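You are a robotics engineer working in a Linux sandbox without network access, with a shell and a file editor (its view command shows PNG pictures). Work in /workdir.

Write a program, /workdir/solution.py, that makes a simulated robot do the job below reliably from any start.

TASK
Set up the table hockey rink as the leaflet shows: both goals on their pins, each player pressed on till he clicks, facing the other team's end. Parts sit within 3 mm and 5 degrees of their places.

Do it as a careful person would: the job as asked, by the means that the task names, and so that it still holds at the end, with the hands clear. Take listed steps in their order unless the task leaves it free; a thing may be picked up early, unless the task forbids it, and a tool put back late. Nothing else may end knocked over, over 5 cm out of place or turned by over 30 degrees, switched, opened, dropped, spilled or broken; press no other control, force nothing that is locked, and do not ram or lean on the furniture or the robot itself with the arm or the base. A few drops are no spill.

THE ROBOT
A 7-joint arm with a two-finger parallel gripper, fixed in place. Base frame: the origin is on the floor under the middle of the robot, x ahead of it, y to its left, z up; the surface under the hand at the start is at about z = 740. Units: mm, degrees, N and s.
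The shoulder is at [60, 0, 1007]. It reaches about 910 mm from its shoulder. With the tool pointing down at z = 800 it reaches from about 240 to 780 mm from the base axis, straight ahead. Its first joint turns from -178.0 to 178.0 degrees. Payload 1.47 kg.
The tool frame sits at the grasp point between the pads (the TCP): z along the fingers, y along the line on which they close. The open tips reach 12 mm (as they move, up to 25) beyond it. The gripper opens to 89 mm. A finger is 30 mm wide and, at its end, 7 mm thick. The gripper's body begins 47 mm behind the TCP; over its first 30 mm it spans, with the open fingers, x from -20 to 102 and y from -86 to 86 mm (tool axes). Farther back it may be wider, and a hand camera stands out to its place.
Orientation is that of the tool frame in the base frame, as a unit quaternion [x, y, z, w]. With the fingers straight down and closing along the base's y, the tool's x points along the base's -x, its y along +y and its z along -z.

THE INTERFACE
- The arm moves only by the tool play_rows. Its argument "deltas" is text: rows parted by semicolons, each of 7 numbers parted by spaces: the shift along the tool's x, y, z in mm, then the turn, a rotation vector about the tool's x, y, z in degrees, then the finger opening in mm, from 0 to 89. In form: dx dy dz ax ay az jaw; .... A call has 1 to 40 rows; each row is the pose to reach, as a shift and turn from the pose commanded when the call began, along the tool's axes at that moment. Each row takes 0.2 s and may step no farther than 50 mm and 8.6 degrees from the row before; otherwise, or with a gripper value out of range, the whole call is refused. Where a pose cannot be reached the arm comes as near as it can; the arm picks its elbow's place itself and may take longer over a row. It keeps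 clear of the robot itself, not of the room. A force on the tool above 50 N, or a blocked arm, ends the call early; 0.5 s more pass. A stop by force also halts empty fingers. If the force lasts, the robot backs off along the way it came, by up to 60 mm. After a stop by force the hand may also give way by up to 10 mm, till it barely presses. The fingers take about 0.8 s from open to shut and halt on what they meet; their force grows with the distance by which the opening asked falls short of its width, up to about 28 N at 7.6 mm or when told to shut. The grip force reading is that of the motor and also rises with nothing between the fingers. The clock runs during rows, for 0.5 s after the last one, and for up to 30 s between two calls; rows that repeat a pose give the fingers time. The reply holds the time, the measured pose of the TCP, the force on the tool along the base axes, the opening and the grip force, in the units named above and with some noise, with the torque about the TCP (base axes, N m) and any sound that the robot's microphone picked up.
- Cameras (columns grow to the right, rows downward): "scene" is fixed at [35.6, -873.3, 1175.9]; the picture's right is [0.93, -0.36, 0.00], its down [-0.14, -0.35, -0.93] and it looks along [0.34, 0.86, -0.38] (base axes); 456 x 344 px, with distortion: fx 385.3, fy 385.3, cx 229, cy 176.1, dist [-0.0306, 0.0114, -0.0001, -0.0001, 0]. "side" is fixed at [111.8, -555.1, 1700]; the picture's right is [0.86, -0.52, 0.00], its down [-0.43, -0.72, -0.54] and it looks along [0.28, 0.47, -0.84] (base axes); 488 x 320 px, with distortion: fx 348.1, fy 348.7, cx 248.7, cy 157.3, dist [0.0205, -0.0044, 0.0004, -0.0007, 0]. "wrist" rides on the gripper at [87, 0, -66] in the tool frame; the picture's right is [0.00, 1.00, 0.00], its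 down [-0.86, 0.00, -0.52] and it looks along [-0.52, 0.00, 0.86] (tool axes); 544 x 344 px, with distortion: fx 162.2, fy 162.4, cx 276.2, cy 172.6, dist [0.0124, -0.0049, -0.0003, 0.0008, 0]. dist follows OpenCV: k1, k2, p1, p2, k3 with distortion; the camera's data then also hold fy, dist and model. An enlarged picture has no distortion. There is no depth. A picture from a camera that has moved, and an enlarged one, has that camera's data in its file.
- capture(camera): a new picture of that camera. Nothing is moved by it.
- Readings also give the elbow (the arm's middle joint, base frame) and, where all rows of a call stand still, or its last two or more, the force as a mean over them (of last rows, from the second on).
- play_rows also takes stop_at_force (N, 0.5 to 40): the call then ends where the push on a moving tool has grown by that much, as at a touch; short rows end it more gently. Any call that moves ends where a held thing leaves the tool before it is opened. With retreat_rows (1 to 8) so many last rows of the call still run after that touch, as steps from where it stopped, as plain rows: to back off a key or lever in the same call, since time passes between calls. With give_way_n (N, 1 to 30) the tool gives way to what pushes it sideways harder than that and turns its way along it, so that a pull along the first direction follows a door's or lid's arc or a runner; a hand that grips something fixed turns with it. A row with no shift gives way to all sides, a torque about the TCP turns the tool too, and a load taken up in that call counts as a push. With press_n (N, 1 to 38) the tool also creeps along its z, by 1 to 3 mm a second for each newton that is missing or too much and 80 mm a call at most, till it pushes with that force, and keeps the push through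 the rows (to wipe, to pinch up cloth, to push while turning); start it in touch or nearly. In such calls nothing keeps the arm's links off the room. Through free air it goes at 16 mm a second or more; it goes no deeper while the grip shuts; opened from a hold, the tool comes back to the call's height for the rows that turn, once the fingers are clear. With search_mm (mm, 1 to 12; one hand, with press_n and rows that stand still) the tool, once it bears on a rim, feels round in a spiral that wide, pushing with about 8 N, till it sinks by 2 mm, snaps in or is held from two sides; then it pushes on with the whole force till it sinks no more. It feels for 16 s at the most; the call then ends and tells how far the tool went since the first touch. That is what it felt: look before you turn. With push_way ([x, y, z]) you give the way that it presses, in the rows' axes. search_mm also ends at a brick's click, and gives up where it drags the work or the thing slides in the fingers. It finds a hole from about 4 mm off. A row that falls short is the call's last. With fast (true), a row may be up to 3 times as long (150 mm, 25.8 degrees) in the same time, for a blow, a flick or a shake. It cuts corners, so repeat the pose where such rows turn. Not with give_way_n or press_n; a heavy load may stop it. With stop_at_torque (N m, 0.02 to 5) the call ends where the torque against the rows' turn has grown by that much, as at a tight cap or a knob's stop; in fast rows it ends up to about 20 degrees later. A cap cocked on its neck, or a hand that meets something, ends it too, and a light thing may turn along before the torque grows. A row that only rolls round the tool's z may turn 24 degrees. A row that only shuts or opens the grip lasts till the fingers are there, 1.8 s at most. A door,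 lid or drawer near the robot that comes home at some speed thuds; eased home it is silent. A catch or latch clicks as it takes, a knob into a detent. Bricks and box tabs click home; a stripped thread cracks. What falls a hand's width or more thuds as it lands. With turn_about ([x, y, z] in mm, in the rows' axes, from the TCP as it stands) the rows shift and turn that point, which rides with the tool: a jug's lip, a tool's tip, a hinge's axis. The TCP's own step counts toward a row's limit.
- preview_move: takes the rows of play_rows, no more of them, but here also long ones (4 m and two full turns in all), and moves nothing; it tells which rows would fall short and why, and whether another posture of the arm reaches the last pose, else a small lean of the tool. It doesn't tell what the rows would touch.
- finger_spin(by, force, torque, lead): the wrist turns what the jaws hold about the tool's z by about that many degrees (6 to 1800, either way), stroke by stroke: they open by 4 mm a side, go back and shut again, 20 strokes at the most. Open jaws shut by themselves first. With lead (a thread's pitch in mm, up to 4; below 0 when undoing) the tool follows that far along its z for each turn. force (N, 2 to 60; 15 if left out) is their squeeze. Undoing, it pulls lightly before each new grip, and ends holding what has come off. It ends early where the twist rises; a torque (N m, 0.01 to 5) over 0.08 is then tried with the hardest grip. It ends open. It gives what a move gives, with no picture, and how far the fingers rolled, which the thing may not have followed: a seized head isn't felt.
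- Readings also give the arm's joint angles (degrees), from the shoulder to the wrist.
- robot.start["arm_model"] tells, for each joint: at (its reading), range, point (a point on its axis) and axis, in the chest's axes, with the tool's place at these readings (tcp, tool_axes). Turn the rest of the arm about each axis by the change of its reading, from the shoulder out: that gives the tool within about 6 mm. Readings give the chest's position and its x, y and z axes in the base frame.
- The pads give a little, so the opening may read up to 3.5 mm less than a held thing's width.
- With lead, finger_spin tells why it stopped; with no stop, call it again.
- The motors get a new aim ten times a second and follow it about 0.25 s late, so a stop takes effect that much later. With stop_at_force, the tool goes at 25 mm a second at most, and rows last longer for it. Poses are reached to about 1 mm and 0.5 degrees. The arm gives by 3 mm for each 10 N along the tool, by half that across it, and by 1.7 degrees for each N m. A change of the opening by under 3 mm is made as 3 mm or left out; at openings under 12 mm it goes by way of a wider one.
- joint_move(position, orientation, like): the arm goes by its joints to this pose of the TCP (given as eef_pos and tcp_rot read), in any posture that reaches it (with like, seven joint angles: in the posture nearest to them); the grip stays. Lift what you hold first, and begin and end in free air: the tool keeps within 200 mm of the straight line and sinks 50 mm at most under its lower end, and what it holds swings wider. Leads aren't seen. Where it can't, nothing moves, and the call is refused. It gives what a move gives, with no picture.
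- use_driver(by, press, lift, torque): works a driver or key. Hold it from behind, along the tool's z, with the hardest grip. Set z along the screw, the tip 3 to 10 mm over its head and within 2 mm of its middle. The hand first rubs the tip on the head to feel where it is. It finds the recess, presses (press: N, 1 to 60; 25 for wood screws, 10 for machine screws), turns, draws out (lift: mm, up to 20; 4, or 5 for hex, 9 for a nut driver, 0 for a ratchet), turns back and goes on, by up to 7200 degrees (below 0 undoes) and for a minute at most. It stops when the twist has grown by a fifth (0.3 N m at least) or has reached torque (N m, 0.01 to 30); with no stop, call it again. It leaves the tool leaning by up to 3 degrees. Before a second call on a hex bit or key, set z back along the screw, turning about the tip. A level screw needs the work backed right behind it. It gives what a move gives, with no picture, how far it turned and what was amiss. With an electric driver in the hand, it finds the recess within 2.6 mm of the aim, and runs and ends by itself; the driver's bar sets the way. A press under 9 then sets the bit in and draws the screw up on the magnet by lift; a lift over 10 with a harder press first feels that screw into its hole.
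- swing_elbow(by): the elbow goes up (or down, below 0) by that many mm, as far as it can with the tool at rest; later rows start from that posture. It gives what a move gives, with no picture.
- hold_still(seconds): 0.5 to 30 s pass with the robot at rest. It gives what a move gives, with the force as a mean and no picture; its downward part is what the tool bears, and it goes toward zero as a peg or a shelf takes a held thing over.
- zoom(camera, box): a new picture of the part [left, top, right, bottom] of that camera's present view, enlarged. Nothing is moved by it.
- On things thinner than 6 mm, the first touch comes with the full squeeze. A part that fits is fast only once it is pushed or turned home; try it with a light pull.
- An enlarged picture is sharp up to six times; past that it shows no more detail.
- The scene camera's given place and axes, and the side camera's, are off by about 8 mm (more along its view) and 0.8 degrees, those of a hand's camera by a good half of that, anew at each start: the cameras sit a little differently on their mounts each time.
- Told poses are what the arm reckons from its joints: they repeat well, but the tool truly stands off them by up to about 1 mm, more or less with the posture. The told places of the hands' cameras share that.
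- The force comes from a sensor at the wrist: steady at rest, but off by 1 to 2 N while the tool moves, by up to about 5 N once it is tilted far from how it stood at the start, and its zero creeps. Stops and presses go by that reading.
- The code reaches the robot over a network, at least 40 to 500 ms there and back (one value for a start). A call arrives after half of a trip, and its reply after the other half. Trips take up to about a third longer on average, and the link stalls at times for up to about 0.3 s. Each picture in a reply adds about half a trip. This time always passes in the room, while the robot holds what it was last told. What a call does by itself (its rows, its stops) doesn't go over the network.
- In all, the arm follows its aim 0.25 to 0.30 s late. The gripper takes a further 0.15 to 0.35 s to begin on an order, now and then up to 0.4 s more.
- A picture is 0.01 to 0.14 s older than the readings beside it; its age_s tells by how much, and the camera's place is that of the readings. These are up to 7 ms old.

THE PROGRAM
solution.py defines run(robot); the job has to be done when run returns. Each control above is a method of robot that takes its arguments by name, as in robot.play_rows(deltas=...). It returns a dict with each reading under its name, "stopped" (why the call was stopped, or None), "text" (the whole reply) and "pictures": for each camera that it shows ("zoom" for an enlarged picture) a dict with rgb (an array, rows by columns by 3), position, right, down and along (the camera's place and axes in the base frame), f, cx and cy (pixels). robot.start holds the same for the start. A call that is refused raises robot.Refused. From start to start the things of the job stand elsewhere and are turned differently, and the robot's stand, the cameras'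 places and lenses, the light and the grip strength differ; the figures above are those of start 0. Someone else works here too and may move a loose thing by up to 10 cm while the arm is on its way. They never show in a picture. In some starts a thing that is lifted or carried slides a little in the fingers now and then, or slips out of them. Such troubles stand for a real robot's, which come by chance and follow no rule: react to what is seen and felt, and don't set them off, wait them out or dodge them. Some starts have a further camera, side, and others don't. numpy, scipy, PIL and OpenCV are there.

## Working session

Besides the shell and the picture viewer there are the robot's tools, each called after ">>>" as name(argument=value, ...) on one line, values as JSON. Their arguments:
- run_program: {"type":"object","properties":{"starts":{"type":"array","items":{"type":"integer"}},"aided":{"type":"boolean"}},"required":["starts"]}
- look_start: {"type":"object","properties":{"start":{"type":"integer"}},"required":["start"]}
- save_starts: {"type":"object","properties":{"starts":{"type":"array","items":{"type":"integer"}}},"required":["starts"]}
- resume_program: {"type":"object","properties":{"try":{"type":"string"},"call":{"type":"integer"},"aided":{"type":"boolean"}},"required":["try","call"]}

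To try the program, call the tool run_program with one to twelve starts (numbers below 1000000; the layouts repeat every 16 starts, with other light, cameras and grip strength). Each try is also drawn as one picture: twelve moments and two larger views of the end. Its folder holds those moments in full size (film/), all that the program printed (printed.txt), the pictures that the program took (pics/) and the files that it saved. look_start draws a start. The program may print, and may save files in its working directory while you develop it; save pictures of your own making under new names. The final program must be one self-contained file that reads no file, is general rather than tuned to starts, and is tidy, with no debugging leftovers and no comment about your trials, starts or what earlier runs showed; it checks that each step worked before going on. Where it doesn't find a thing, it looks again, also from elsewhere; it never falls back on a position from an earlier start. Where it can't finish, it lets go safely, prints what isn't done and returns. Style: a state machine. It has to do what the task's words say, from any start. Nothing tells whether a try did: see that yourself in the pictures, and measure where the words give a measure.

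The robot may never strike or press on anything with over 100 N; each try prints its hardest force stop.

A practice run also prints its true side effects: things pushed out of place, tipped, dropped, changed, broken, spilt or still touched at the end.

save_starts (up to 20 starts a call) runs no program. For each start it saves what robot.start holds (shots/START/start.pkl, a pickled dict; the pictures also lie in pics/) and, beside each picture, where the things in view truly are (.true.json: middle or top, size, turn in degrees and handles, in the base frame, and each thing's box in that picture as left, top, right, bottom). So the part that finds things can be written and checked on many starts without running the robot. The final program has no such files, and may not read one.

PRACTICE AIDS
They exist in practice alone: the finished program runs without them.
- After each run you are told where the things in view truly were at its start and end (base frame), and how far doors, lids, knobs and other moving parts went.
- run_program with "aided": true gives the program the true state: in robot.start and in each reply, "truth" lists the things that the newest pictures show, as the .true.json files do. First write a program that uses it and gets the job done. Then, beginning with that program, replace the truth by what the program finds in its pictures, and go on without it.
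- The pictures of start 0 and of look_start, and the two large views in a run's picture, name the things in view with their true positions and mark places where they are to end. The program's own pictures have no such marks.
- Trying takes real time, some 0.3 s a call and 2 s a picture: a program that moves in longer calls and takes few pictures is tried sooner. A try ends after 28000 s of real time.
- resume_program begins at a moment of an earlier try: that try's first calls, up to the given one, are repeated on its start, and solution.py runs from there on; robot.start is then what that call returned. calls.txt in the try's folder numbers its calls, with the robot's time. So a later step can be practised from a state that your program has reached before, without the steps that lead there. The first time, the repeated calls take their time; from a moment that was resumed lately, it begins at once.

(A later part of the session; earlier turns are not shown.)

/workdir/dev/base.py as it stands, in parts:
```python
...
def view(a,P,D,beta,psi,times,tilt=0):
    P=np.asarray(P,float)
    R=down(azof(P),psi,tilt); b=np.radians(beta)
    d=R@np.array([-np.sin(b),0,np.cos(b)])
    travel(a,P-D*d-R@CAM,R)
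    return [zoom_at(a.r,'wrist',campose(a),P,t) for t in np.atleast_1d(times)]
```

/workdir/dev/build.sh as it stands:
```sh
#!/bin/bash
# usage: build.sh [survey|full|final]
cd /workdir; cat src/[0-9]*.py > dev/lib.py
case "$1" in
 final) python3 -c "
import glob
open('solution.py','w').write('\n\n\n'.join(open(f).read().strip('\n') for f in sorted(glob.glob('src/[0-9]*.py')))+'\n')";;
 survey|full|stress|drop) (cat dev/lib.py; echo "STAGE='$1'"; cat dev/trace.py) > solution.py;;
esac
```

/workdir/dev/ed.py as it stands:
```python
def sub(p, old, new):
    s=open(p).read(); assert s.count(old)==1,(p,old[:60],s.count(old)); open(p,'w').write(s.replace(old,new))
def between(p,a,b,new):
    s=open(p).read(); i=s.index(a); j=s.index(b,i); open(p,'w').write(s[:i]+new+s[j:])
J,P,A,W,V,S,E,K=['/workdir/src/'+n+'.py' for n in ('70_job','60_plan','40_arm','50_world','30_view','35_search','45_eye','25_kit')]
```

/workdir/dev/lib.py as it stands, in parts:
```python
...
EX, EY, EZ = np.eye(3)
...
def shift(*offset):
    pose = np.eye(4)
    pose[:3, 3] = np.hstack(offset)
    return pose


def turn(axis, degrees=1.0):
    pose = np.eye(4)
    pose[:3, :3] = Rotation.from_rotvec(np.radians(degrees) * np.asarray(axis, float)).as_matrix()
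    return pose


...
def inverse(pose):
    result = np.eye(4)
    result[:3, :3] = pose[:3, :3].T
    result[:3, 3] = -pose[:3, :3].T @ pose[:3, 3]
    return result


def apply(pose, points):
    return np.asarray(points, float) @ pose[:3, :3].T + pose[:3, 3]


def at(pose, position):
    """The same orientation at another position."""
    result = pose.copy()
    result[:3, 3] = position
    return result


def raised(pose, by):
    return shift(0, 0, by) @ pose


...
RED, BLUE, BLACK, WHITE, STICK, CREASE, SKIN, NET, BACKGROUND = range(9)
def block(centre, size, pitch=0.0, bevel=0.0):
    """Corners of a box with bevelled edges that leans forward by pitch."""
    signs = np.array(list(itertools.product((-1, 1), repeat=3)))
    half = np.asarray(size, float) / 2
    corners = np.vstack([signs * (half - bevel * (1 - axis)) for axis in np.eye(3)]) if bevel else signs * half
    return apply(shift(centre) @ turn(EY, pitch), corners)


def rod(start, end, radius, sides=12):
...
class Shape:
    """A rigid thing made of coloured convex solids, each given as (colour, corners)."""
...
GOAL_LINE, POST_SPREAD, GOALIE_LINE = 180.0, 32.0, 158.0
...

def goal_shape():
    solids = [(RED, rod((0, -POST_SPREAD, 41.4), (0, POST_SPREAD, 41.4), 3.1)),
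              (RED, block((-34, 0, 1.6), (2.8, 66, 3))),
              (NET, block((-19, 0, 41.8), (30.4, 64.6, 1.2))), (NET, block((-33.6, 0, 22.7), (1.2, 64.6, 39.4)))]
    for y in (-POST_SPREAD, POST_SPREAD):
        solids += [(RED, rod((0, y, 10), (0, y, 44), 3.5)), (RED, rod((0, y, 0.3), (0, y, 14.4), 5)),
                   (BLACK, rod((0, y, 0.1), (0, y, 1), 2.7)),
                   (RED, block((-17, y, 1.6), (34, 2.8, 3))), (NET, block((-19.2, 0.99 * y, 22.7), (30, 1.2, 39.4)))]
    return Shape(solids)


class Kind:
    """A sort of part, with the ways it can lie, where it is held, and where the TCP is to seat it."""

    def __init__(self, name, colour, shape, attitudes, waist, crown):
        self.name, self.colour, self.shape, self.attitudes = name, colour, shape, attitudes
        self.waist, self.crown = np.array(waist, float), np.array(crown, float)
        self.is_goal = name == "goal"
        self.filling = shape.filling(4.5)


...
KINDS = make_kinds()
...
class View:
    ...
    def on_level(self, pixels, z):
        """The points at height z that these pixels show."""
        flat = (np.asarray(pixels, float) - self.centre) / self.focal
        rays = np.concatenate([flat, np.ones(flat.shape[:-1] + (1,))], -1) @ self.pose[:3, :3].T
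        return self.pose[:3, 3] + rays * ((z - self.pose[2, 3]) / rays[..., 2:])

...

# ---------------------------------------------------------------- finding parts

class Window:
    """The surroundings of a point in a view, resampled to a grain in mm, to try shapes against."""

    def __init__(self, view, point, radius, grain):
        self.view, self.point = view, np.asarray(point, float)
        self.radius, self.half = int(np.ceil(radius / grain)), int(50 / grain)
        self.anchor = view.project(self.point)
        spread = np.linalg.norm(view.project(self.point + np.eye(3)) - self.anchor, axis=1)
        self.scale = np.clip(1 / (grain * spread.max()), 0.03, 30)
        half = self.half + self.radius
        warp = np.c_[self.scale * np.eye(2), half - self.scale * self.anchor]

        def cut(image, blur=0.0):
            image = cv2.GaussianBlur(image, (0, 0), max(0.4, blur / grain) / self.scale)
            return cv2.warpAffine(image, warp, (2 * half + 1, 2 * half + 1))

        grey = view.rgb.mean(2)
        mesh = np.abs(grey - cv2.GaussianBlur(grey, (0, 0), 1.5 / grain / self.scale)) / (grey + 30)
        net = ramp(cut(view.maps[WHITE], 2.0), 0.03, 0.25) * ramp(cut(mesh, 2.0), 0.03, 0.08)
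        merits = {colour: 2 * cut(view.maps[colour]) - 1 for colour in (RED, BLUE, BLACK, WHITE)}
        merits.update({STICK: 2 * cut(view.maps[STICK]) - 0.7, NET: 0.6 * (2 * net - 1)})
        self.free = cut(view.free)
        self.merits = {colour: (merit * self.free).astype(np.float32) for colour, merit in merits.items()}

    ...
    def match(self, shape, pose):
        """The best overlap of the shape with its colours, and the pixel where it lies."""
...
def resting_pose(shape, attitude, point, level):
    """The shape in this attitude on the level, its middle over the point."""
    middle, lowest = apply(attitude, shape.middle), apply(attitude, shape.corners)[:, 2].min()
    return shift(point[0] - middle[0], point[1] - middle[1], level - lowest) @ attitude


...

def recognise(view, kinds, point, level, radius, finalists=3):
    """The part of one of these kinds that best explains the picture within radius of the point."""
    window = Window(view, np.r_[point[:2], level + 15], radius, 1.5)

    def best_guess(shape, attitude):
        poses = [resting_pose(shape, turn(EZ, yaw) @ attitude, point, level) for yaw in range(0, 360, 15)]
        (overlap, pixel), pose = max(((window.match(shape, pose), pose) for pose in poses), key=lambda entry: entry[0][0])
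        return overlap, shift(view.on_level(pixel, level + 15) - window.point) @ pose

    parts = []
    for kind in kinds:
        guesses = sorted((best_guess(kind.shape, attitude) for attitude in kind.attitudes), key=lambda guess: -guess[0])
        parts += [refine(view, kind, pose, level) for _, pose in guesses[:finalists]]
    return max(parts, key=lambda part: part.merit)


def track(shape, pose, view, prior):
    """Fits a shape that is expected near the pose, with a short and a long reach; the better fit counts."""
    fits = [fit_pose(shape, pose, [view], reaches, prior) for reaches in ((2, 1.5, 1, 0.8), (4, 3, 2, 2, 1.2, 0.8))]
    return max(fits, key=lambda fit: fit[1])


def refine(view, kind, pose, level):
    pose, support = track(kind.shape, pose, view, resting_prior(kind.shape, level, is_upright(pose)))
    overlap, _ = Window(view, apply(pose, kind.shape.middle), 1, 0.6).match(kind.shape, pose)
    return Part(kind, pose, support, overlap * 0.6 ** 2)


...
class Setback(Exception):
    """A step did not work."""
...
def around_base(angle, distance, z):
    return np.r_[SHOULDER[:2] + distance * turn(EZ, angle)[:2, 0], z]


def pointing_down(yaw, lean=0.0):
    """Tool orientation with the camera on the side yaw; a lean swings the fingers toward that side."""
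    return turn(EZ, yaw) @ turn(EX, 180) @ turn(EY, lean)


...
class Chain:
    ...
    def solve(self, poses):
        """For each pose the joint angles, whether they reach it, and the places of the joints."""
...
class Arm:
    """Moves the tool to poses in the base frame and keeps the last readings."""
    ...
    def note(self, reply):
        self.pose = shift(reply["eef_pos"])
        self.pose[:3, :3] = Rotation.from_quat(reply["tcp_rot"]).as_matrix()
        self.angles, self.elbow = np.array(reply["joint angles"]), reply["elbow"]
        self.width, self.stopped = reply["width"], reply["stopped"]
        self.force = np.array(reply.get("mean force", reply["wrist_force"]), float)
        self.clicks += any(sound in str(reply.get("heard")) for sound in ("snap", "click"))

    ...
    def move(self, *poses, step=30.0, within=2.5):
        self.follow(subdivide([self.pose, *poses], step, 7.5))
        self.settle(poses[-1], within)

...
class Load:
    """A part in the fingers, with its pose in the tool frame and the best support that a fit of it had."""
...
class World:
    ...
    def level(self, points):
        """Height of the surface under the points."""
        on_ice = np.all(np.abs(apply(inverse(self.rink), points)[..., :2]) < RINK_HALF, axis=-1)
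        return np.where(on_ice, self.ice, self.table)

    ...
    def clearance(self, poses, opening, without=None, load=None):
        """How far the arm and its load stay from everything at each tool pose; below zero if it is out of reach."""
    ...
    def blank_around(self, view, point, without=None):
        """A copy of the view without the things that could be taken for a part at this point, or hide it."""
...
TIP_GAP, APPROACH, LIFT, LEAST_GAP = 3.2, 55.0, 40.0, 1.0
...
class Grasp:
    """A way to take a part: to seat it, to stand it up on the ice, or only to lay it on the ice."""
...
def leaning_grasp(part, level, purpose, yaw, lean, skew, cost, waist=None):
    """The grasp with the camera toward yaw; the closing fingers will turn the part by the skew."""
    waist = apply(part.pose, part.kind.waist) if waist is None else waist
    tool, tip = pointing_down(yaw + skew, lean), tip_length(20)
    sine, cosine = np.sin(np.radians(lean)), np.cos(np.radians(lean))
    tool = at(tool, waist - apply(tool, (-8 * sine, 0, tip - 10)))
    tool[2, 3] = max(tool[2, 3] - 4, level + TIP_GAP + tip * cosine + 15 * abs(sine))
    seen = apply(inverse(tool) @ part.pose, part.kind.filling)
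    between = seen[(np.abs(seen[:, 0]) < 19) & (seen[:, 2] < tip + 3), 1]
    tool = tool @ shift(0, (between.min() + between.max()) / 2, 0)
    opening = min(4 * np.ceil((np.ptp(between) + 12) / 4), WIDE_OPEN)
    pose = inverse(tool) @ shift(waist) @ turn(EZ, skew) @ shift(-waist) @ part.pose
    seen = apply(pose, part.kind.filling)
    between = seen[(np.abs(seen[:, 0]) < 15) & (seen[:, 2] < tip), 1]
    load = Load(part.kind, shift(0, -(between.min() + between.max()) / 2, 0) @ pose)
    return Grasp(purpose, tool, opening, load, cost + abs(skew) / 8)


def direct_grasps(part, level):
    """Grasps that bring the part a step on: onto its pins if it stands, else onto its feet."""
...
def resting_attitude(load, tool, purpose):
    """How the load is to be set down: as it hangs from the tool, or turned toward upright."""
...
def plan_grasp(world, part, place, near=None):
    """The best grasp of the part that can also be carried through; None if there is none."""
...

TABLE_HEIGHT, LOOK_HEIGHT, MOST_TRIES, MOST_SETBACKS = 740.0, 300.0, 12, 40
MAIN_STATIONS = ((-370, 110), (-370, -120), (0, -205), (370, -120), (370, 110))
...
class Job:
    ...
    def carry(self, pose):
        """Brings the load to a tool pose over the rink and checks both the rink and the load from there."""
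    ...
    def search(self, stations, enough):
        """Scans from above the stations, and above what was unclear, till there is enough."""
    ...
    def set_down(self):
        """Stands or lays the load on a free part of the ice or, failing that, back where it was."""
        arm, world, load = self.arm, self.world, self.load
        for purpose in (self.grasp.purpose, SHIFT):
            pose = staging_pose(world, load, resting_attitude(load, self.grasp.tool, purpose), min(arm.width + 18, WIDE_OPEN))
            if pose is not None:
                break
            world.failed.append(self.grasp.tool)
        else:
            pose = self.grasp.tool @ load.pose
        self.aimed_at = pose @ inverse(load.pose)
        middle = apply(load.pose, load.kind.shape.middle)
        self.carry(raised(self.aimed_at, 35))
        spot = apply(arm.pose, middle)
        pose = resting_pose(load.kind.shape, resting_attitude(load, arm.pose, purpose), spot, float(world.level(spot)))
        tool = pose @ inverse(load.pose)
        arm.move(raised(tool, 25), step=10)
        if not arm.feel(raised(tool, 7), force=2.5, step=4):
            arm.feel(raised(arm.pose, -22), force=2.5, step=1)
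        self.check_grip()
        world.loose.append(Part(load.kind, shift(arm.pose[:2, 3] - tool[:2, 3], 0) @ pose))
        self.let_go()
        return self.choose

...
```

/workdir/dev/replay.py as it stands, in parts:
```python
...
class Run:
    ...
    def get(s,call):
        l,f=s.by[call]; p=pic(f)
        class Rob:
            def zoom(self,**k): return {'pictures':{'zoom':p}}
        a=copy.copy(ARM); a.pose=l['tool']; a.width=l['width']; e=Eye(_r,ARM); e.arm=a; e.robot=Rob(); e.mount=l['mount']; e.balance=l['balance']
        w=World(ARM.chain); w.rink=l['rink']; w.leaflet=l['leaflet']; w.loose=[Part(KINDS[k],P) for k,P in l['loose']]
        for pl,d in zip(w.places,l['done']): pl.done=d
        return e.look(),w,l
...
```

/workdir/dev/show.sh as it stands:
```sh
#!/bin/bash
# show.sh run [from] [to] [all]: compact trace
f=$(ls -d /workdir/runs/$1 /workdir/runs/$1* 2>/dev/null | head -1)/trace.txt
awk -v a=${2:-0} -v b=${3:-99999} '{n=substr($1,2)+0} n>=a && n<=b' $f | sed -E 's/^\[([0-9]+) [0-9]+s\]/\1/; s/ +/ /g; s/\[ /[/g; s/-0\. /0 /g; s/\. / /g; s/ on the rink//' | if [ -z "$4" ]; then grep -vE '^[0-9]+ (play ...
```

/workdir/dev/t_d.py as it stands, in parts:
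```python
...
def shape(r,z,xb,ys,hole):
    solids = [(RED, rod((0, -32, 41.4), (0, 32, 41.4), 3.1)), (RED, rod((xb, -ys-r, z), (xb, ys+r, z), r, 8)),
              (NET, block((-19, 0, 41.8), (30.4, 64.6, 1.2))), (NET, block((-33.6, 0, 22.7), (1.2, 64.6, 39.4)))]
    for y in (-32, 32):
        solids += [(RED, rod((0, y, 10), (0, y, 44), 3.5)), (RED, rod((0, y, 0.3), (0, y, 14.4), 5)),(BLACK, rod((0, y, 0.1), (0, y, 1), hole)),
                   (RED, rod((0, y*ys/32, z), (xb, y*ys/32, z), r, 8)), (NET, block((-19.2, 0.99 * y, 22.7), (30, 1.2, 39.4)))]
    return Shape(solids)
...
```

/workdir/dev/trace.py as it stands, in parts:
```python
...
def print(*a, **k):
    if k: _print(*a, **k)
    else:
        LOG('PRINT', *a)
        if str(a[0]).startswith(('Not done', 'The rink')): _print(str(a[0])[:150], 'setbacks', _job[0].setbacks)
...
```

```bash
cd /workdir/dev; python3 - <<'EOF'
from ed import *
between(K,'def goal_shape():','class Kind:','''def goal_shape():
    solids = [(RED, rod((0, -POST_SPREAD, 41.4), (0, POST_SPREAD, 41.4), 3.1)),
              (RED, rod((-34, -33.3, 1.4), (-34, 33.3, 1.4), 1.3, 8)),
              (NET, block((-19, 0, 41.8), (30.4, 64.6, 1.2))), (NET, block((-33.6, 0, 22.7), (1.2, 64.6, 39.4)))]
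    for y in (-POST_SPREAD, POST_SPREAD):
        solids += [(RED, rod((0, y, 10), (0, y, 44), 3.5)), (RED, rod((0, y, 0.3), (0, y, 14.4), 5)),
                   (BLACK, rod((0, y, 0.1), (0, y, 1), 2.1)), (RED, rod((0, y, 1.4), (-34, y, 1.4), 1.3, 8)),
                   (NET, block((-19.2, 0.99 * y, 22.7), (30, 1.2, 39.4)))]
    return Shape(solids)


''')
sub(S,"NET: 0.6 * (2 * net - 1)","NET: 0.4 * grain * (2 * net - 1)")
between(S,'def recognise(','def track(','''def recognise(view, kinds, point, level, radius):
    """The part of one of these kinds that best explains the picture within radius of the point.

    A goal looks much alike from several sides and may lean on something, so a poor fit widens the search."""
    window = Window(view, np.r_[point[:2], level + 15], radius, 1.5)

    def guesses(kind, attitude, count):
        poses = [resting_pose(kind.shape, turn(EZ, yaw) @ attitude, point, level) for yaw in range(0, 360, 15)]
        overlaps, pixels = map(np.array, zip(*(window.match(kind.shape, pose) for pose in poses)))
        peaks = np.flatnonzero(overlaps >= np.maximum(np.roll(overlaps, 1), np.roll(overlaps, -1)))
        return [(overlaps[k], shift(view.on_level(pixels[k], level + 15) - window.point) @ poses[k])
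                for k in peaks[np.argsort(-overlaps[peaks])[:count]]]

    def best_part(kind, attitudes, yaws, finalists):
        ranked = sorted((guess for attitude in attitudes for guess in guesses(kind, attitude, yaws)),
                        key=lambda guess: -guess[0])
        return max((refine(view, kind, pose, level) for _, pose in ranked[:finalists]), key=lambda part: part.merit)

    parts = [best_part(kind, kind.attitudes, 1, 3) for kind in kinds]
    best, goal = max(parts, key=lambda part: part.merit), KINDS["goal"]
    if goal in kinds and best.support < (0.8 if best.kind is goal else 0.5):
        parts.append(best_part(goal, [lean @ attitude for attitude in goal.attitudes for lean in LEANS], 2, 60))
    return max(parts, key=lambda part: part.merit)


''')
sub(S,'''# ---------------------------------------------------------------- finding parts

''','''# ---------------------------------------------------------------- finding parts

LEANS = [np.eye(4)] + [turn(axis, angle) for axis in (EX, EY) for angle in (-18, 18)]


''')
sub(P,'''    load = Load(part.kind, shift(0, -(between.min() + between.max()) / 2, 0) @ pose)
    return Grasp(purpose, tool, opening, load, cost + abs(skew) / 8)
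''','''    load = Load(part.kind, shift(0, -(between.min() + between.max()) / 2, 0) @ pose)
    on_pads = seen[(np.abs(seen[:, 0]) < 15) & (seen[:, 2] < tip - 5), 1]
    firm = len(on_pads) > 0 and np.ptp(on_pads) > 8
    return Grasp(purpose, tool, opening, load, cost + abs(skew) / 8 + (0 if firm else 20))
''')
sub(J,'''        middle = apply(load.pose, load.kind.shape.middle)
        self.carry(raised(self.aimed_at, 35))
        spot = apply(arm.pose, middle)
        pose = resting_pose(load.kind.shape, resting_attitude(load, arm.pose, purpose), spot, float(world.level(spot)))
        tool = pose @ inverse(load.pose)
        arm.move(raised(tool, 25), step=10)
''','''        on_rink = inverse(world.rink) @ pose
        self.carry(raised(self.aimed_at, 35))
        pose = world.rink @ on_rink
        tool = pose @ inverse(load.pose)
        if world.clearance([tool, raised(tool, 25)], arm.width).min() < LEAST_GAP:
            raise Setback("the part has turned in the fingers")
        arm.move(raised(tool, 25), step=10)
''')
sub(J,"740.0, 300.0, 12, 40","740.0, 300.0, 15, 40")
EOF
./build.sh drop; cat > t_e.py <<'EOF'
from replay import *
import re,time
for name,calls in (('019_start11',(84,85,91,109,138,139,149)),('019_start1',(113,118,125))):
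  r=Run(name); txt=open(r.dir+'/trace.txt').read()
  for c in calls:
    m=re.search(r'\[%d \d+s\] identify \[(.*?)\]'%c,txt); p=np.array(m[1].split(),float)
    v,w,l=r.get(c); v=w.blank_around(v,p); lv=float(w.level(p)); t=time.time()
    q=recognise(v,[k for k in KINDS.values() if k.colour==RED],p,lv,30)
    g=plan_grasp(w,q,w.places[0]) if q.trusted else None
    print(name[4:],c,f'{time.time()-t:.1f}s',q.kind.name,q.middle,f's{q.support:.2f} ov{q.overlap:.0f} up{q.pose[:3,2].round(2).tolist()}',g and (g.purpose,g.opening,round(g.cost,1)))
EOF
python3 t_e.py; time python3 tid.py 018
```

```text
start11 84 7.0s goal [557.5 -20.4 800.8] s0.96 ov1144 up[0.37, 0.27, -0.89] ('stand up', np.float64(88.0), 0.5)
start11 85 6.6s goal [557.5 -20.5 800.8] s0.96 ov1172 up[0.37, 0.27, -0.89] ('stand up', np.float64(88.0), 0.5)
start11 91 6.6s goal [557.2 -20.5 800.6] s0.95 ov1240 up[0.37, 0.27, -0.89] ('stand up', np.float64(88.0), 0.5)
start11 109 7.0s goal [557.3 -20.7 800.6] s0.93 ov1300 up[0.37, 0.27, -0.89] ('stand up', np.float64(88.0), 0.5)
start11 138 6.9s goal [611.5  85.1 806.4] s0.96 ov995 up[0.37, 0.08, -0.92] ('bring nearer', 89.0, 8.0)
start11 139 6.8s goal [611.4  85.2 805.9] s0.95 ov712 up[0.37, 0.08, -0.93] ('bring nearer', 89.0, 8.0)
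start11 149 7.0s goal [611.4  85.1 806.3] s0.86 ov1149 up[0.38, 0.08, -0.92] ('bring nearer', 89.0, 8.0)
start1 113 4.0s goal [ 673.3 -339.7  762.4] s0.96 ov938 up[0.0, 0.07, -1.0] ('bring nearer', np.float64(88.0), 8.0)
start1 118 8.2s goal [ 673.1 -339.6  762.4] s0.96 ov1008 up[-0.01, 0.07, -1.0] ('bring nearer', np.float64(88.0), 8.0)
start1 125 7.9s goal [ 672.8 -339.7  762.6] s0.96 ov1023 up[-0.02, 0.06, -1.0] ('bring nearer', np.float64(88.0), 8.0)
123 123
goal [0.69, 0.8, 0.93] [ 924.2  976.8 1052.7]
red goalie [0.58, 0.6, 0.71] [434.5 552.8 736.3]
red skater [0.6, 0.64, 0.75] [351.8 544.2 625. ]
blue goalie [0.68, 0.69, 0.76] [334.3 626.8 730. ]
blue skater [0.62, 0.64, 0.74] [345.1 425.4 554.6]
real	2m44.764s
user	5m26.923s
sys	0m0.249s
```

>>> run_program(starts=[1,6,11,3,8,12])

```text
start 1: the program ran to its end; ended at 1204 s after 666 calls; force stops 0; side effects: none; picture: runs/020_start1/film.png
truly, at the start (base frame, mm): table hockey rink middle [572.0, 12.0, 767.0], turned -93.0 degrees; hockey goal middle [702.0, 375.0, 762.0], turned 85.0 degrees; hockey goal middle [667.0, -360.0, 762.0], turned -163.0 degrees; red hockey goalie middle [604.0, -362.0, 752.0], turned 167.0 degrees; red hockey skater middle [376.0, 98.0, 754.0], turned -75.0 degrees; red hockey skater middle [377.0, 258.0, 754.0], turned -101.0 degrees; red hockey skater middle [371.0, -212.0, 754.0], turned -100.0 degrees; blue hockey goalie middle [458.0, 373.0, 752.0], turned -140.0 degrees; blue hockey skater middle [461.0, -377.0, 751.0], turned -41.0 degrees; blue hockey skater middle [360.0, -26.0, 751.0], turned 122.0 degrees; blue hockey skater middle [344.0, 447.0, 751.0], turned 31.0 degrees
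truly, at the end (base frame, mm): table hockey rink middle [572.0, 12.0, 767.0], turned -93.0 degrees; hockey goal middle [583.0, 208.0, 796.0], turned -93.0 degrees; hockey goal middle [562.0, -183.0, 796.0], turned 87.0 degrees; red hockey goalie middle [581.0, 167.0, 806.0], turned -95.0 degrees; red hockey skater middle [129.0, 167.0, 57.0], turned -26.0 degrees; red hockey skater middle [665.0, -85.0, 806.0], turned -92.0 degrees; red hockey skater middle [627.0, 87.0, 806.0], turned -93.0 degrees; blue hockey goalie middle [564.0, -142.0, 806.0], turned -93.0 degrees; blue hockey skater middle [461.0, -377.0, 751.0], turned -41.0 degrees; blue hockey skater middle [360.0, -26.0, 751.0], turned 122.0 degrees; blue hockey skater middle [344.0, 447.0, 751.0], turned 31.0 degrees; leaflet middle [882.0, -32.0, 873.0], turned -89.0 degrees
Not done: red skater at (-35, -15) on the rink; blue skater at (-85, -98) on the rink; blue skater at (85, -50) on the rink; blue skater at (35, 15) o setbacks 10

start 6: the program ran to its end; ended at 1279 s after 717 calls; force stops 0; side effects: none; picture: runs/020_start6/film.png
truly, at the start (base frame, mm): table hockey rink middle [392.0, 357.0, 767.0], turned -45.0 degrees; hockey goal middle [329.0, 771.0, 762.0], turned -48.0 degrees; hockey goal middle [737.0, 164.0, 762.0], turned 109.0 degrees; red hockey goalie middle [570.0, 17.0, 752.0], turned 6.0 degrees; red hockey skater middle [90.0, 586.0, 754.0], turned -165.0 degrees; red hockey skater middle [143.0, 682.0, 754.0], turned 6.0 degrees; red hockey skater middle [654.0, 104.0, 754.0], turned 66.0 degrees; blue hockey goalie middle [162.0, 332.0, 752.0], turned -128.0 degrees; blue hockey skater middle [466.0, 19.0, 751.0], turned -34.0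 degrees; blue hockey skater middle [621.0, 33.0, 751.0], turned 134.0 degrees; blue hockey skater middle [-2.0, 490.0, 751.0], turned 131.0 degrees; leaflet middle [639.0, 595.0, 873.0], turned -47.0 degrees
truly, at the end (base frame, mm): table hockey rink middle [392.0, 357.0, 767.0], turned -45.0 degrees; hockey goal middle [531.0, 219.0, 796.0], turned 135.0 degrees; hockey goal middle [254.0, 496.0, 796.0], turned -45.0 degrees; red hockey goalie middle [283.0, 466.0, 806.0], turned -46.0 degrees; red hockey skater middle [527.0, 361.0, 806.0], turned -45.0 degrees; red hockey skater middle [373.0, 448.0, 806.0], turned -45.0 degrees; red hockey skater middle [362.0, 366.0, 806.0], turned -45.0 degrees; blue hockey goalie middle [502.0, 248.0, 806.0], turned -46.0 degrees; blue hockey skater middle [258.0, 353.0, 806.0], turned -45.0 degrees; blue hockey skater middle [423.0, 348.0, 806.0], turned -44.0 degrees; blue hockey skater middle [412.0, 266.0, 806.0], turned -43.0 degrees; leaflet middle [639.0, 595.0, 873.0], turned -47.0 degrees
The rink is set up. setbacks 4

start 11: the program ran to its end; ended at 1362 s after 742 calls; force stops 0; side effects: none; picture: runs/020_start11/film.png
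truly, at the start (base frame, mm): table hockey rink middle [509.0, -72.0, 767.0], turned -90.0 degrees; hockey goal middle [776.0, 236.0, 762.0], turned 152.0 degrees; hockey goal middle [595.0, -440.0, 762.0], turned 19.0 degrees; red hockey goalie middle [373.0, -520.0, 752.0], turned 118.0 degrees; red hockey skater middle [665.0, 306.0, 754.0], turned 167.0 degrees; red hockey skater middle [337.0, 295.0, 754.0], turned -90.0 degrees; red hockey skater middle [298.0, -255.0, 754.0], turned -102.0 degrees; blue hockey goalie middle [299.0, 218.0, 752.0], turned 62.0 degrees; blue hockey skater middle [473.0, -445.0, 751.0], turned 75.0 degrees; blue hockey skater middle [317.0, -359.0, 751.0], turned -16.0 degrees; blue hockey skater middle [569.0, 425.0, 751.0], turned 130.0 degrees
truly, at the end (base frame, mm): table hockey rink middle [509.0, -72.0, 767.0], turned -90.0 degrees; hockey goal middle [508.0, 123.0, 796.0], turned -90.0 degrees; hockey goal middle [509.0, -268.0, 796.0], turned 90.0 degrees; red hockey goalie middle [508.0, 82.0, 806.0], turned -91.0 degrees; red hockey skater middle [607.0, -164.0, 806.0], turned -90.0 degrees; red hockey skater middle [494.0, -45.0, 806.0], turned -89.0 degrees; red hockey skater middle [559.0, 6.0, 806.0], turned -89.0 degrees; blue hockey goalie middle [509.0, -227.0, 806.0], turned -88.0 degrees; blue hockey skater middle [523.0, -100.0, 806.0], turned -87.0 degrees; blue hockey skater middle [410.0, 19.0, 806.0], turned -90.0 degrees; blue hockey skater middle [459.0, -150.0, 806.0], turned -89.0 degrees; leaflet middle [798.0, -45.0, 873.0], turned -84.0 degrees
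The rink is set up. setbacks 4

start 3: the program ran to its end; ended at 2441 s after 1132 calls; force stops 0; side effects: none; picture: runs/020_start3/film.png
truly, at the start (base frame, mm): table hockey rink middle [446.0, -114.0, 767.0], turned -90.0 degrees; hockey goal middle [486.0, 331.0, 762.0], turned 41.0 degrees; hockey goal middle [602.0, -501.0, 762.0], turned -166.0 degrees; red hockey goalie middle [432.0, -489.0, 752.0], turned 177.0 degrees; red hockey skater middle [587.0, 246.0, 754.0], turned -107.0 degrees; red hockey skater middle [256.0, 168.0, 754.0], turned 11.0 degrees; red hockey skater middle [228.0, -515.0, 754.0], turned -47.0 degrees; blue hockey goalie middle [242.0, 13.0, 752.0], turned -4.0 degrees; blue hockey skater middle [334.0, -513.0, 751.0], turned -103.0 degrees; blue hockey skater middle [267.0, -400.0, 751.0], turned -77.0 degrees; blue hockey skater middle [405.0, 246.0, 751.0], turned -26.0 degrees; leaflet middle [754.0, -237.0, 873.0], turned -91.0 degrees
truly, at the end (base frame, mm): table hockey rink middle [445.0, -114.0, 767.0], turned -90.0 degrees; hockey goal middle [445.0, -309.0, 796.0], turned 90.0 degrees; hockey goal middle [446.0, 82.0, 796.0], turned -90.0 degrees; red hockey goalie middle [446.0, 40.0, 806.0], turned -91.0 degrees; red hockey skater middle [543.0, -206.0, 806.0], turned -90.0 degrees; red hockey skater middle [496.0, -36.0, 806.0], turned -89.0 degrees; red hockey skater middle [431.0, -86.0, 806.0], turned -90.0 degrees; blue hockey goalie middle [444.0, -268.0, 806.0], turned -88.0 degrees; blue hockey skater middle [507.0, -122.0, 783.0], turned -22.0 degrees; blue hockey skater middle [347.0, -21.0, 806.0], turned -90.0 degrees; blue hockey skater middle [405.0, 246.0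, 751.0], turned -26.0 degrees; leaflet middle [754.0, -237.0, 873.0], turned -91.0 degrees
Not done: blue skater at (85, -50) on the rink; blue skater at (35, 15) on the rink setbacks 9

start 8: the program ran to its end; ended at 1740 s after 916 calls; force stops 1, the hardest at 50 N; side effects: none; picture: runs/020_start8/film.png
truly, at the start (base frame, mm): table hockey rink middle [449.0, 295.0, 767.0], turned -42.0 degrees; hockey goal middle [336.0, 682.0, 762.0], turned 105.0 degrees; hockey goal middle [852.0, 105.0, 762.0], turned 130.0 degrees; red hockey goalie middle [704.0, 286.0, 752.0], turned -2.0 degrees; red hockey skater middle [178.0, 285.0, 754.0], turned -64.0 degrees; red hockey skater middle [192.0, 656.0, 754.0], turned -85.0 degrees; red hockey skater middle [655.0, -33.0, 754.0], turned 154.0 degrees; blue hockey goalie middle [73.0, 483.0, 752.0], turned 42.0 degrees; blue hockey skater middle [786.0, 13.0, 751.0], turned -160.0 degrees; blue hockey skater middle [588.0, -82.0, 751.0], turned 64.0 degrees; blue hockey skater middle [81.0, 585.0, 751.0], turned 96.0 degrees
truly, at the end (base frame, mm): table hockey rink middle [449.0, 295.0, 767.0], turned -42.0 degrees; hockey goal middle [304.0, 427.0, 796.0], turned -42.0 degrees; hockey goal middle [593.0, 164.0, 796.0], turned 138.0 degrees; red hockey goalie middle [334.0, 399.0, 806.0], turned -43.0 degrees; red hockey skater middle [425.0, 385.0, 806.0], turned -43.0 degrees; red hockey skater middle [583.0, 306.0, 806.0], turned -41.0 degrees; red hockey skater middle [418.0, 303.0, 806.0], turned -41.0 degrees; blue hockey goalie middle [563.0, 191.0, 806.0], turned -42.0 degrees; blue hockey skater middle [479.0, 288.0, 806.0], turned -41.0 degrees; blue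 hockey skater middle [492.0, 142.0, 783.0], turned 2.0 degrees; blue hockey skater middle [314.0, 285.0, 806.0], turned -43.0 degrees; leaflet middle [728.0, 498.0, 873.0], turned -42.0 degrees
Not done: blue skater at (85, -50) on the rink setbacks 5

start 12: the program ran to its end; ended at 0 s after 1 calls; force stops 0; side effects: none; picture: runs/020_start12/film.png
truly, at the start (base frame, mm): table hockey rink middle [470.0, 22.0, 767.0], turned -91.0 degrees; hockey goal middle [455.0, 468.0, 762.0], turned 46.0 degrees; hockey goal middle [422.0, -381.0, 762.0], turned -21.0 degrees; red hockey goalie middle [500.0, -378.0, 752.0], turned 78.0 degrees; red hockey skater middle [452.0, 359.0, 754.0], turned 92.0 degrees; red hockey skater middle [361.0, 372.0, 754.0], turned 117.0 degrees; red hockey skater middle [314.0, -395.0, 754.0], turned 155.0 degrees; blue hockey goalie middle [275.0, 361.0, 752.0], turned -71.0 degrees; blue hockey skater middle [258.0, -190.0, 751.0], turned 66.0 degrees; blue hockey skater middle [249.0, -387.0, 751.0], turned 68.0 degrees; blue hockey skater middle [275.0, 536.0, 751.0], turned 78.0 degrees; leaflet middle [756.0, 106.0, 873.0], turned -96.0 degrees
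truly, at the end (base frame, mm): table hockey rink middle [470.0, 22.0, 767.0], turned -91.0 degrees; hockey goal middle [455.0, 468.0, 762.0], turned 46.0 degrees; hockey goal middle [422.0, -381.0, 762.0], turned -21.0 degrees; red hockey goalie middle [500.0, -378.0, 752.0], turned 78.0 degrees; red hockey skater middle [452.0, 359.0, 754.0], turned 92.0 degrees; red hockey skater middle [361.0, 372.0, 754.0], turned 117.0 degrees; red hockey skater middle [314.0, -395.0, 754.0], turned 155.0 degrees; blue hockey goalie middle [275.0, 361.0, 752.0], turned -71.0 degrees; blue hockey skater middle [258.0, -190.0, 751.0], turned 66.0 degrees; blue hockey skater middle [249.0, -387.0, 751.0], turned 68.0 degrees; blue hockey skater middle [275.0, 536.0, 751.0], turned 78.0 degrees; leaflet middle [756.0, 106.0, 873.0], turned -96.0 degrees
Not done: goal at (-180, 0) on the rink; goal at (180, -0) on the rink; red goalie at (-158, 0) on the rink; blue goalie at (158, -0) on the rink; red setbacks 1
```

```bash
cd /workdir; cut -c1-600 runs/020_start12/trace.txt; cat runs/020_start12/calls.txt | cut -c1-600; python3 - <<'EOF'
import pickle
s=pickle.load(open('/workdir/runs/020_start12/start.pkl','rb'))
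print(s['eef_pos'],s['tcp_rot'],s['joint angles'],s['elbow'],s['chest position'])
EOF
ls -d runs/*start12 runs/*start28 runs/*start44
```

```text
[0 0s] == find_rink
[1 0s] PRINT find_rink: it found no way there; nothing moved
[1 0s] SETBACK in find_rink it found no way there; nothing moved
[1 0s] == finish
[1 0s] PRINT Not done: goal at (-180, 0) on the rink; goal at (180, -0) on the rink; red goalie at (-158, 0) on the rink; blue goalie at (158, -0) on the rink; red skater at (85, 98) on the rink; red skater at (-85, 50) on the rink; red skater at (-35, -15) on the rink; blue skater at (-85, -98) on the rink; blue skater at (85, -50) on the rink; blue skater at (35, 15) on the rink
[1 0s] cpu 0
[482.3, 34.8, 1096.5] [-0.001, 1.0, 0.0, 0.0] [-90.4, -46.1, 61.9, 103.7, 40.2, 99.5, 149.9] [108.0, 193.9, 1228.0] [-0.1, 0.1, 1007.1]
runs/015_start28
runs/017_start44
runs/020_start12cat: runs/020_start12/calls.txt: No such file or directory
```

```bash
cd /workdir; for s in 1 3 8; do echo "--- $s"; grep -n "FORCED\|SETBACK\|STOP" runs/020_start$s/trace.txt | cut -c1-200; done
```

```text
--- 1
53:[44 82s] SETBACK in take the fingers are empty
78:[62 123s] FORCED drop goal [657.6  91.5 887.5]
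82:[64 127s] SETBACK in set_down the part has slipped out
168:[127 240s] FORCED drop goal [ 561.1 -154.1  882.4]
172:[129 244s] SETBACK in carry_to_pins the part has slipped out
304:[226 408s] SETBACK in set_down the part has turned in the fingers
333:[247 449s] FORCED drop red goalie [645.  128.5 886.2]
337:[249 453s] SETBACK in set_down the part has slipped out
495:[370 641s] FORCED drop red skater [429.2  88.2 886. ]
499:[372 645s] SETBACK in set_down the part has slipped out
621:[468 820s] SETBACK in set_down the part has turned in the fingers
743:[572 1010s] SETBACK in choose no red skater is to be seen
790:[615 1098s] SETBACK in choose no red skater is to be seen
840:[661 1195s] SETBACK in choose no red skater is to be seen
--- 3
84:[69 147s] FORCED drop goal [405.3 -41.2 859.9]
88:[71 152s] SETBACK in carry_to_pins the part has slipped out
196:[148 320s] FORCED drop blue goalie [461.2 -68.  885.6]
200:[150 324s] SETBACK in set_down the part has slipped out
222:[165 359s] FORCED drop blue goalie [ 493.5 -118.4  852. ]
226:[167 364s] SETBACK in set_down the part has slipped out
249:[184 400s]     play_ [ 461.3 -197.5  854.9] w 0.0 F [-0.6  0.9  1. ] q [26, 17, -30, 130, -58, 61, 137] STOP stopped in row 15: the held thing left the tool; the commanded pose is now the measured
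251:[184 400s] SETBACK in set_down the part has slipped out
278:[203 440s] SETBACK in set_down the part has turned in the fingers
392:[290 608s] SETBACK in set_down the part has turned in the fingers
757:[571 1177s] FORCED drop blue skater [ 277.8 -393.4  919.4]
761:[573 1182s] SETBACK in set_down the part has slipped out
782:[588 1217s]     play_ [ 394.9 -406.9  885. ] w 0.0 F [ 0.2 -0.1 -0.1] q [-16, 32, -44, 96, 22, 74, -7] STOP stopped in row 6: the held thing left the tool; the commanded pose is now the measured o
784:[588 1217s] SETBACK in set_down the part has slipped out
894:[673 1391s]     play_ [ 329.9 -504.   919.7] w 0.0 F [ 0.7 -0.6  0.2] q [-34, 18, -36, 109, 35, 50, 103] STOP stopped in row 5: the held thing left the tool; the commanded pose is now the measured
896:[673 1391s] SETBACK in set_down the part has slipped out
--- 8
83:[68 140s] FORCED drop goal [578.4 169.8 883.7]
87:[70 145s] SETBACK in carry_to_pins the part has slipped out
198:[153 297s] FORCED drop goal [440.5 399.1 884.7]
202:[155 301s] SETBACK in set_down the part has slipped out
262:[197 378s] FORCED drop red goalie [576.5 198.1 884.4]
266:[199 382s] SETBACK in set_down the part has slipped out
405:[307 588s] SETBACK in set_down the arm fell short
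526:[400 750s]     play_ [419.7 389.6 861.5] w 0.0 F [-0.2 -0.6 29.7] q [79, 21, -35, 113, 16, 50, 79] STOP stopped in row 3: the force on the tool passed its limit at 50 N (the readings are from afte
746:[570 1056s] FORCED drop blue skater [455.1 202.6 885.7]
750:[572 1060s] SETBACK in set_down the part has slipped out
```

```bash
cd /workdir; python3 - <<'EOF'
import pickle,glob,numpy as np
np.set_printoptions(precision=0,suppress=True,linewidth=200)
rows={}
for f in glob.glob('runs/*/start.pkl')+glob.glob('shots/*/start.pkl'):
    s=pickle.load(open(f,'rb'))
    if s.get('time',0)==0: rows[tuple(np.round(s['eef_pos']))]=(np.r_[s['eef_pos'],s['joint angles']],f)
a=np.array([r[0] for r in rows.values()]); print(len(a)); print(a.min(0)); print(a.max(0))
for r in sorted(rows.values(),key=lambda r:-r[0][0])[:40]: print(r[0],r[1].split('/')[1])
print(s['arm_model']['range'])
EOF
cat > solution.py <<'EOF'
EOF
cat dev/lib.py > solution.py; cat >> solution.py <<'EOF'

def run(robot):
    arm = Arm(robot); home, q0 = arm.pose, arm.angles
    def jm(pose, like):
        try:
            kw = {} if like is None else dict(like=np.array(like).tolist())
            arm.note(robot.joint_move(position=pose[:3, 3].tolist(), orientation=Rotation.from_matrix(pose[:3, :3]).as_quat().tolist(), **kw))
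            return True
        except robot.Refused as e:
            return False
    out = []
    for angle, distance, z, tw in ((20, 380, 1140, 0), (20, 380, 1140, 0), (-15, 400, 1140, 0), (55, 400, 1140, 0), (-55, 400, 1140, 0), (20, 400, 1140, 0), (20, 380, 1100, 0), (20, 380, 1060, 0), (0, 380, 1140, 0), (20, 330, 1140, 0), (20, 380, 1140, -60), (0, 420, 1040, -150)):
        pose = at(pointing_down(angle + tw, 20 * (tw > -100)), around_base(angle, distance, z))
        like = arm.chain.solve([pose])[0][0]
        for l in (like, None):
            ok = jm(pose, l)
            q = arm.angles.round().astype(int).tolist()
            back = jm(home, q0) if ok else None
            out.append(f'{angle},{distance},{z},{tw} {"like" if l is not None else "any"} {ok} {q if ok else ""} {back} {np.abs(arm.angles-q0).max():.0f}')
            if ok: break
    open('out.txt', 'w').write('\n'.join(out))
EOF
```

```text
53
[  75. -458.  991.  -98.  -53.  -71.   97.  -40.   66. -157.]
[ 507.  446. 1097.   93.    2.   64.  132.   45.  100.  157.]
[ 507.  -38. 1039.   87.  -36.  -71.  109.  -35.   85. -157.] 017_start36
[ 484.   72.  993.   93.  -33.  -69.  120.  -32.   76. -144.] 018_start48
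[ 482.   35. 1096.  -90.  -46.   62.  104.   40.  100.  150.] 12
[ 479. -144. 1046.  -57.   -9.   35.  112.    5.   76.  157.] 3
[ 468. -185. 1091.  -33.   -6.    8.  103.    1.   83.  155.] 41
[ 466.  260. 1006.   27.    1.    6.  109.   -0.   70. -147.] 017_start44
[ 465. -262. 1010.  -27.    1.   -6.  109.    0.   70.  147.] 017_start37
[ 460.  -50. 1015.  -95.  -51.   63.  120.   44.   89.  135.] 5003
[ 460.   48. 1000.   90.  -45.  -64.  123.  -40.   83. -139.] 8
[ 460.   54. 1051.   90.  -42.  -60.  116.  -35.   89. -141.] 018_start52
[460. -55. 997. -96. -52.  64. 123.  45.  87. 134.] 5
[ 459.   60.  995.   91.  -44.  -64.  124.  -39.   81. -138.] 018_start47
[ 459.   64. 1039.   92.  -43.  -61.  118.  -36.   87. -139.] 1
[ 456.   80. 1066.   92.  -39.  -59.  114.  -33.   89. -139.] 14
[ 456.  -82. 1084.  -98.  -44.   59.  110.   36.   95.  135.] 018_start50
[ 455.  -87. 1044.  -97.  -44.   61.  117.   38.   89.  134.] 017_start42
[ 452. -126. 1084.  -43.  -14.   22.  111.    5.   82.  157.] 25
[ 450. -287. 1026.  -34.    1.   -3.  106.    0.   73.  144.] 018_start51
[ 450. -288. 1018.  -34.    1.   -3.  107.    0.   72.  143.] 15
[ 449.  195. 1096.   47.   -9.  -19.  105.   -3.   84. -151.] 13
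[ 442. -138. 1058.  -45.  -16.   22.  117.    6.   78.  155.] 018_start45
[ 438. -150. 1012.  -46.  -15.   22.  124.    6.   70.  154.] 015_start29
[ 434. -311. 1037.  -37.    1.   -3.  104.    0.   75.  140.] 015_start31
[ 428. -152. 1037.  -39.  -16.   15.  122.    4.   74.  154.] 017_start33
[ 426. -292.  999.  -39.   -1.    0.  113.   -0.   68.  141.] 018_start53
[ 423.  118. 1048.   90.  -39.  -54.  121.  -30.   86. -134.] 9
[ 423. -235. 1060.  -35.   -9.    2.  112.    0.   78.  147.] 017_start43
[ 416.  -12. 1017.   76.  -53.  -54.  128.  -40.   89. -144.] 015_start30
[ 410.  342. 1047.   43.    2.    2.  101.    0.   77. -136.] 1001
[ 397.  -13. 1060.   59.  -43.  -43.  126.  -28.   88. -154.] 015_start28
[ 395. -242. 1065.  -40.  -13.    4.  114.    1.   78.  143.] 11
[ 392. -355. 1025.  -45.    1.   -2.  106.    0.   73.  133.] 018_start49
[ 392.  246. 1091.   44.  -13.   -6.  110.   -1.   83. -142.] 018_start55
[ 387.  302. 1095.   43.   -6.   -0.  103.   -0.   84. -137.] 17
[ 383.  -84. 1088.  -90.  -52.   45.  121.   34.   99.  128.] 0
[ 380.   62. 1092.   83.  -50.  -43.  121.  -32.   98. -134.] 10
[ 380.   50. 1095.   82.  -51.  -43.  121.  -32.   99. -135.] 77777
[ 377.  108. 1066.   69.  -38.  -36.  126.  -21.   86. -139.] 7
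[ 372. -275. 1084.  -36.  -12.   -5.  111.   -1.   82.  140.] 100
[ 367.  136. 1028.   66.  -34.  -33.  132.  -18.   78. -138.] 32
[[-175.0, 175.0], [-116.0, 118.0], [-175.0, 175.0], [-3.0, 181.0], [-175.0, 175.0], [-95.0, 178.0], [-175.0, 175.0]]
```

>>> run_program(starts=[12])

```text
start 12: the program ran to its end; ended at 88 s after 25 calls; force stops 0; side effects: none; picture: runs/021_start12/film.png
truly, at the start (base frame, mm): table hockey rink middle [470.0, 22.0, 767.0], turned -91.0 degrees; hockey goal middle [455.0, 468.0, 762.0], turned 46.0 degrees; hockey goal middle [422.0, -381.0, 762.0], turned -21.0 degrees; red hockey goalie middle [500.0, -378.0, 752.0], turned 78.0 degrees; red hockey skater middle [452.0, 359.0, 754.0], turned 92.0 degrees; red hockey skater middle [361.0, 372.0, 754.0], turned 117.0 degrees; red hockey skater middle [314.0, -395.0, 754.0], turned 155.0 degrees; blue hockey goalie middle [275.0, 361.0, 752.0], turned -71.0 degrees; blue hockey skater middle [258.0, -190.0, 751.0], turned 66.0 degrees; blue hockey skater middle [249.0, -387.0, 751.0], turned 68.0 degrees; blue hockey skater middle [275.0, 536.0, 751.0], turned 78.0 degrees; leaflet middle [756.0, 106.0, 873.0], turned -96.0 degrees
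truly, at the end (base frame, mm): table hockey rink middle [470.0, 22.0, 767.0], turned -91.0 degrees; hockey goal middle [455.0, 468.0, 762.0], turned 46.0 degrees; hockey goal middle [422.0, -381.0, 762.0], turned -21.0 degrees; red hockey goalie middle [500.0, -378.0, 752.0], turned 78.0 degrees; red hockey skater middle [452.0, 359.0, 754.0], turned 92.0 degrees; red hockey skater middle [361.0, 372.0, 754.0], turned 117.0 degrees; red hockey skater middle [314.0, -395.0, 754.0], turned 155.0 degrees; blue hockey goalie middle [275.0, 361.0, 752.0], turned -71.0 degrees; blue hockey skater middle [258.0, -190.0, 751.0], turned 66.0 degrees; blue hockey skater middle [249.0, -387.0, 751.0], turned 68.0 degrees; blue hockey skater middle [275.0, 536.0, 751.0], turned 78.0 degrees; leaflet middle [756.0, 106.0, 873.0], turned -96.0 degrees
```

```bash
cd /workdir; cat runs/021_start12/out.txt; echo; cut -c1-260 runs/021_start12/calls.txt | head -4
```

```text
20,380,1140,0 like False  None 0
20,380,1140,0 any True [37, -35, -12, 126, -10, 69, 8] True 2
20,380,1140,0 like True [19, -34, 1, 126, 0, 68, 0] True 2
-15,400,1140,0 like True [-15, -30, 0, 123, 0, 67, 0] True 1
55,400,1140,0 like True [54, -30, 0, 123, 0, 67, 0] True 1
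-55,400,1140,0 like True [-54, -30, -1, 123, -1, 67, 0] True 2
20,400,1140,0 like True [19, -30, 0, 123, 1, 67, -1] True 2
20,380,1100,0 like True [19, -35, 0, 133, 0, 62, -1] True 2
20,380,1060,0 like True [19, -35, 1, 140, 0, 56, 0] True 1
0,380,1140,0 like True [0, -34, 0, 126, 0, 68, 0] True 2
20,330,1140,0 like True [19, -44, 0, 131, 0, 73, 0] True 2
20,380,1140,-60 like True [31, -24, 0, 116, -19, 82, 73] True 2
0,420,1040,-150 like True [-1, -12, 1, 117, 0, 74, 150] True 2
1 3.6 s joint_move
2 7.3 s joint_move
3 11.7 s joint_move
4 15.4 s joint_move
```

```bash
cd /workdir; dev/show.sh 020_start8 568 1000 | grep -v "scan\|== choose\|trial lift\|PRINT\|fit fit_rink\|== carry\|== recover\|fit aim" | sed 's/blue skater at/bs/; s/blue skater/bs/' | cut -c1-150 | awk 'NR<=46 || NR%1000==0'; echo ...; dev/show.sh 020_start8 568 1000 | grep -c "== take"
```

```text
569 load 0.41 [-1.6 1.5 1.2 1.9 0.6 3.4] w 20.8
569 == set_down
570 FORCED drop bs [455.1 202.6 885.7]
572 SETBACK in set_down the part has slipped out
577 identify [503.8 187.4 788.3] blue goalie [493.4 184.9 792.6] up[0.92, 0.39, 0.09] x[-0.24, 0.72, -0.65] s0.35 o599 NO 1.7s
577 == approach bs (-85, -98) stand up tw-81 lean20 op40 c0.0
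580 look_again True [0.1 0.1 -0.2 0.3 0 0.3]
581 == take bs (-85, -98) stand up tw-81 lean20 op40 c0.0
587 load 0.59 [-0.1 1.3 0.5 1.8 -0.2 3.8] w 20.8
587 == set_down
592 load 0.59 [0.9 0.2 0.5 0.3 -0.5 0.2] w 20.8
595 play_ [272.8 347.9 822.1] w 20.8 F [0.3 0.4 1.2] q [102, 26, -14, 130, -60, 74, 148] TOUCH 
597 == approach bs (-85, -98) seat tw-156 lean0 op42 c0.0
599 look_again True [0.2 -0.5 0 0.1 -0.1 -0.3]
600 == take bs (-85, -98) seat tw-157 lean0 op42 c0.0
606 load 0.67 [0 0.6 0.5 0.7 -0.1 -0.1] w 24.3
610 load 0.76 [0.9 0.3 -0.5 0.1 -0.3 0 ] w 24.3
610 == seat
612 load 0.8 [-0.5 -0.3 0.4 -0.1 0.3 -0.2] w 24.3
612 aim [-0.1 0 0 0 0 0 ] held [-0.1 0.3 22.5 0.1 -0.1 0.2]
614 play_ [318.5 280.6 830.4] w 24.3 F [0.6 0.3 1.5] q [101, -6, -55, 146, -8, 37, -84] TOUCH 
614 == press_in_grip
624 == inspect
625 fit inspect [-0.3 0.1 1.1 0.2 -0.1 -0.7] 0.84
625 == press_on_head
629 play_ [320 280.7 862.8] w 0.0 F [0.6 0.5 0.7] q [98, -11, -51, 143, -12, 45, -81] TOUCH 
639 == inspect
640 fit inspect [0.2 -0.2 0.2 0.1 0.1 -1 ] 0.87
640 == approach bs (85, -50) stand up tw107 lean20 op40 c0.0
643 look_again True [0.6 0.1 0.1 0 -0.2 0.3]
644 == take bs (85, -50) stand up tw107 lean20 op40 c0.0
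650 load 0.44 [0 1.7 -0.9 2 2.2 3.1] w 20.8
650 == set_down
653 load 0.58 [0.4 -0.1 1.5 -0.2 -1.8 0.7] w 20.8
656 play_ [266.7 352 823.1] w 20.8 F [0.4 0.4 1.3] q [67, 24, 23, 132, -72, 84, 153] TOUCH 
658 == approach bs (35, 15) seat tw-153 lean0 op42 c0.0
660 look_again True [0.2 -0.4 0 0.1 -0.1 -0.4]
661 == take bs (35, 15) seat tw-153 lean0 op42 c0.0
667 load 0.64 [-0.3 0.7 0.4 0.6 -0.2 -0.1] w 24.3
671 load 0.74 [0.3 -0.3 -1.1 0.1 -0.4 0 ] w 24.3
671 == seat
673 load 0.81 [0.3 -0.1 0.6 -0.1 0.2 0.1] w 24.3
673 aim [0.3 0.4 0 0 0 0 ] held [-0.9 0 22.5 0.2 0 -0.2]
675 play_ [482.9 283.8 830.8] w 24.3 F [0.7 0.4 1.3] q [28, 17, 6, 119, -1, 43, -103] TOUCH 
675 == press_in_grip
684 == inspect
...
17
```

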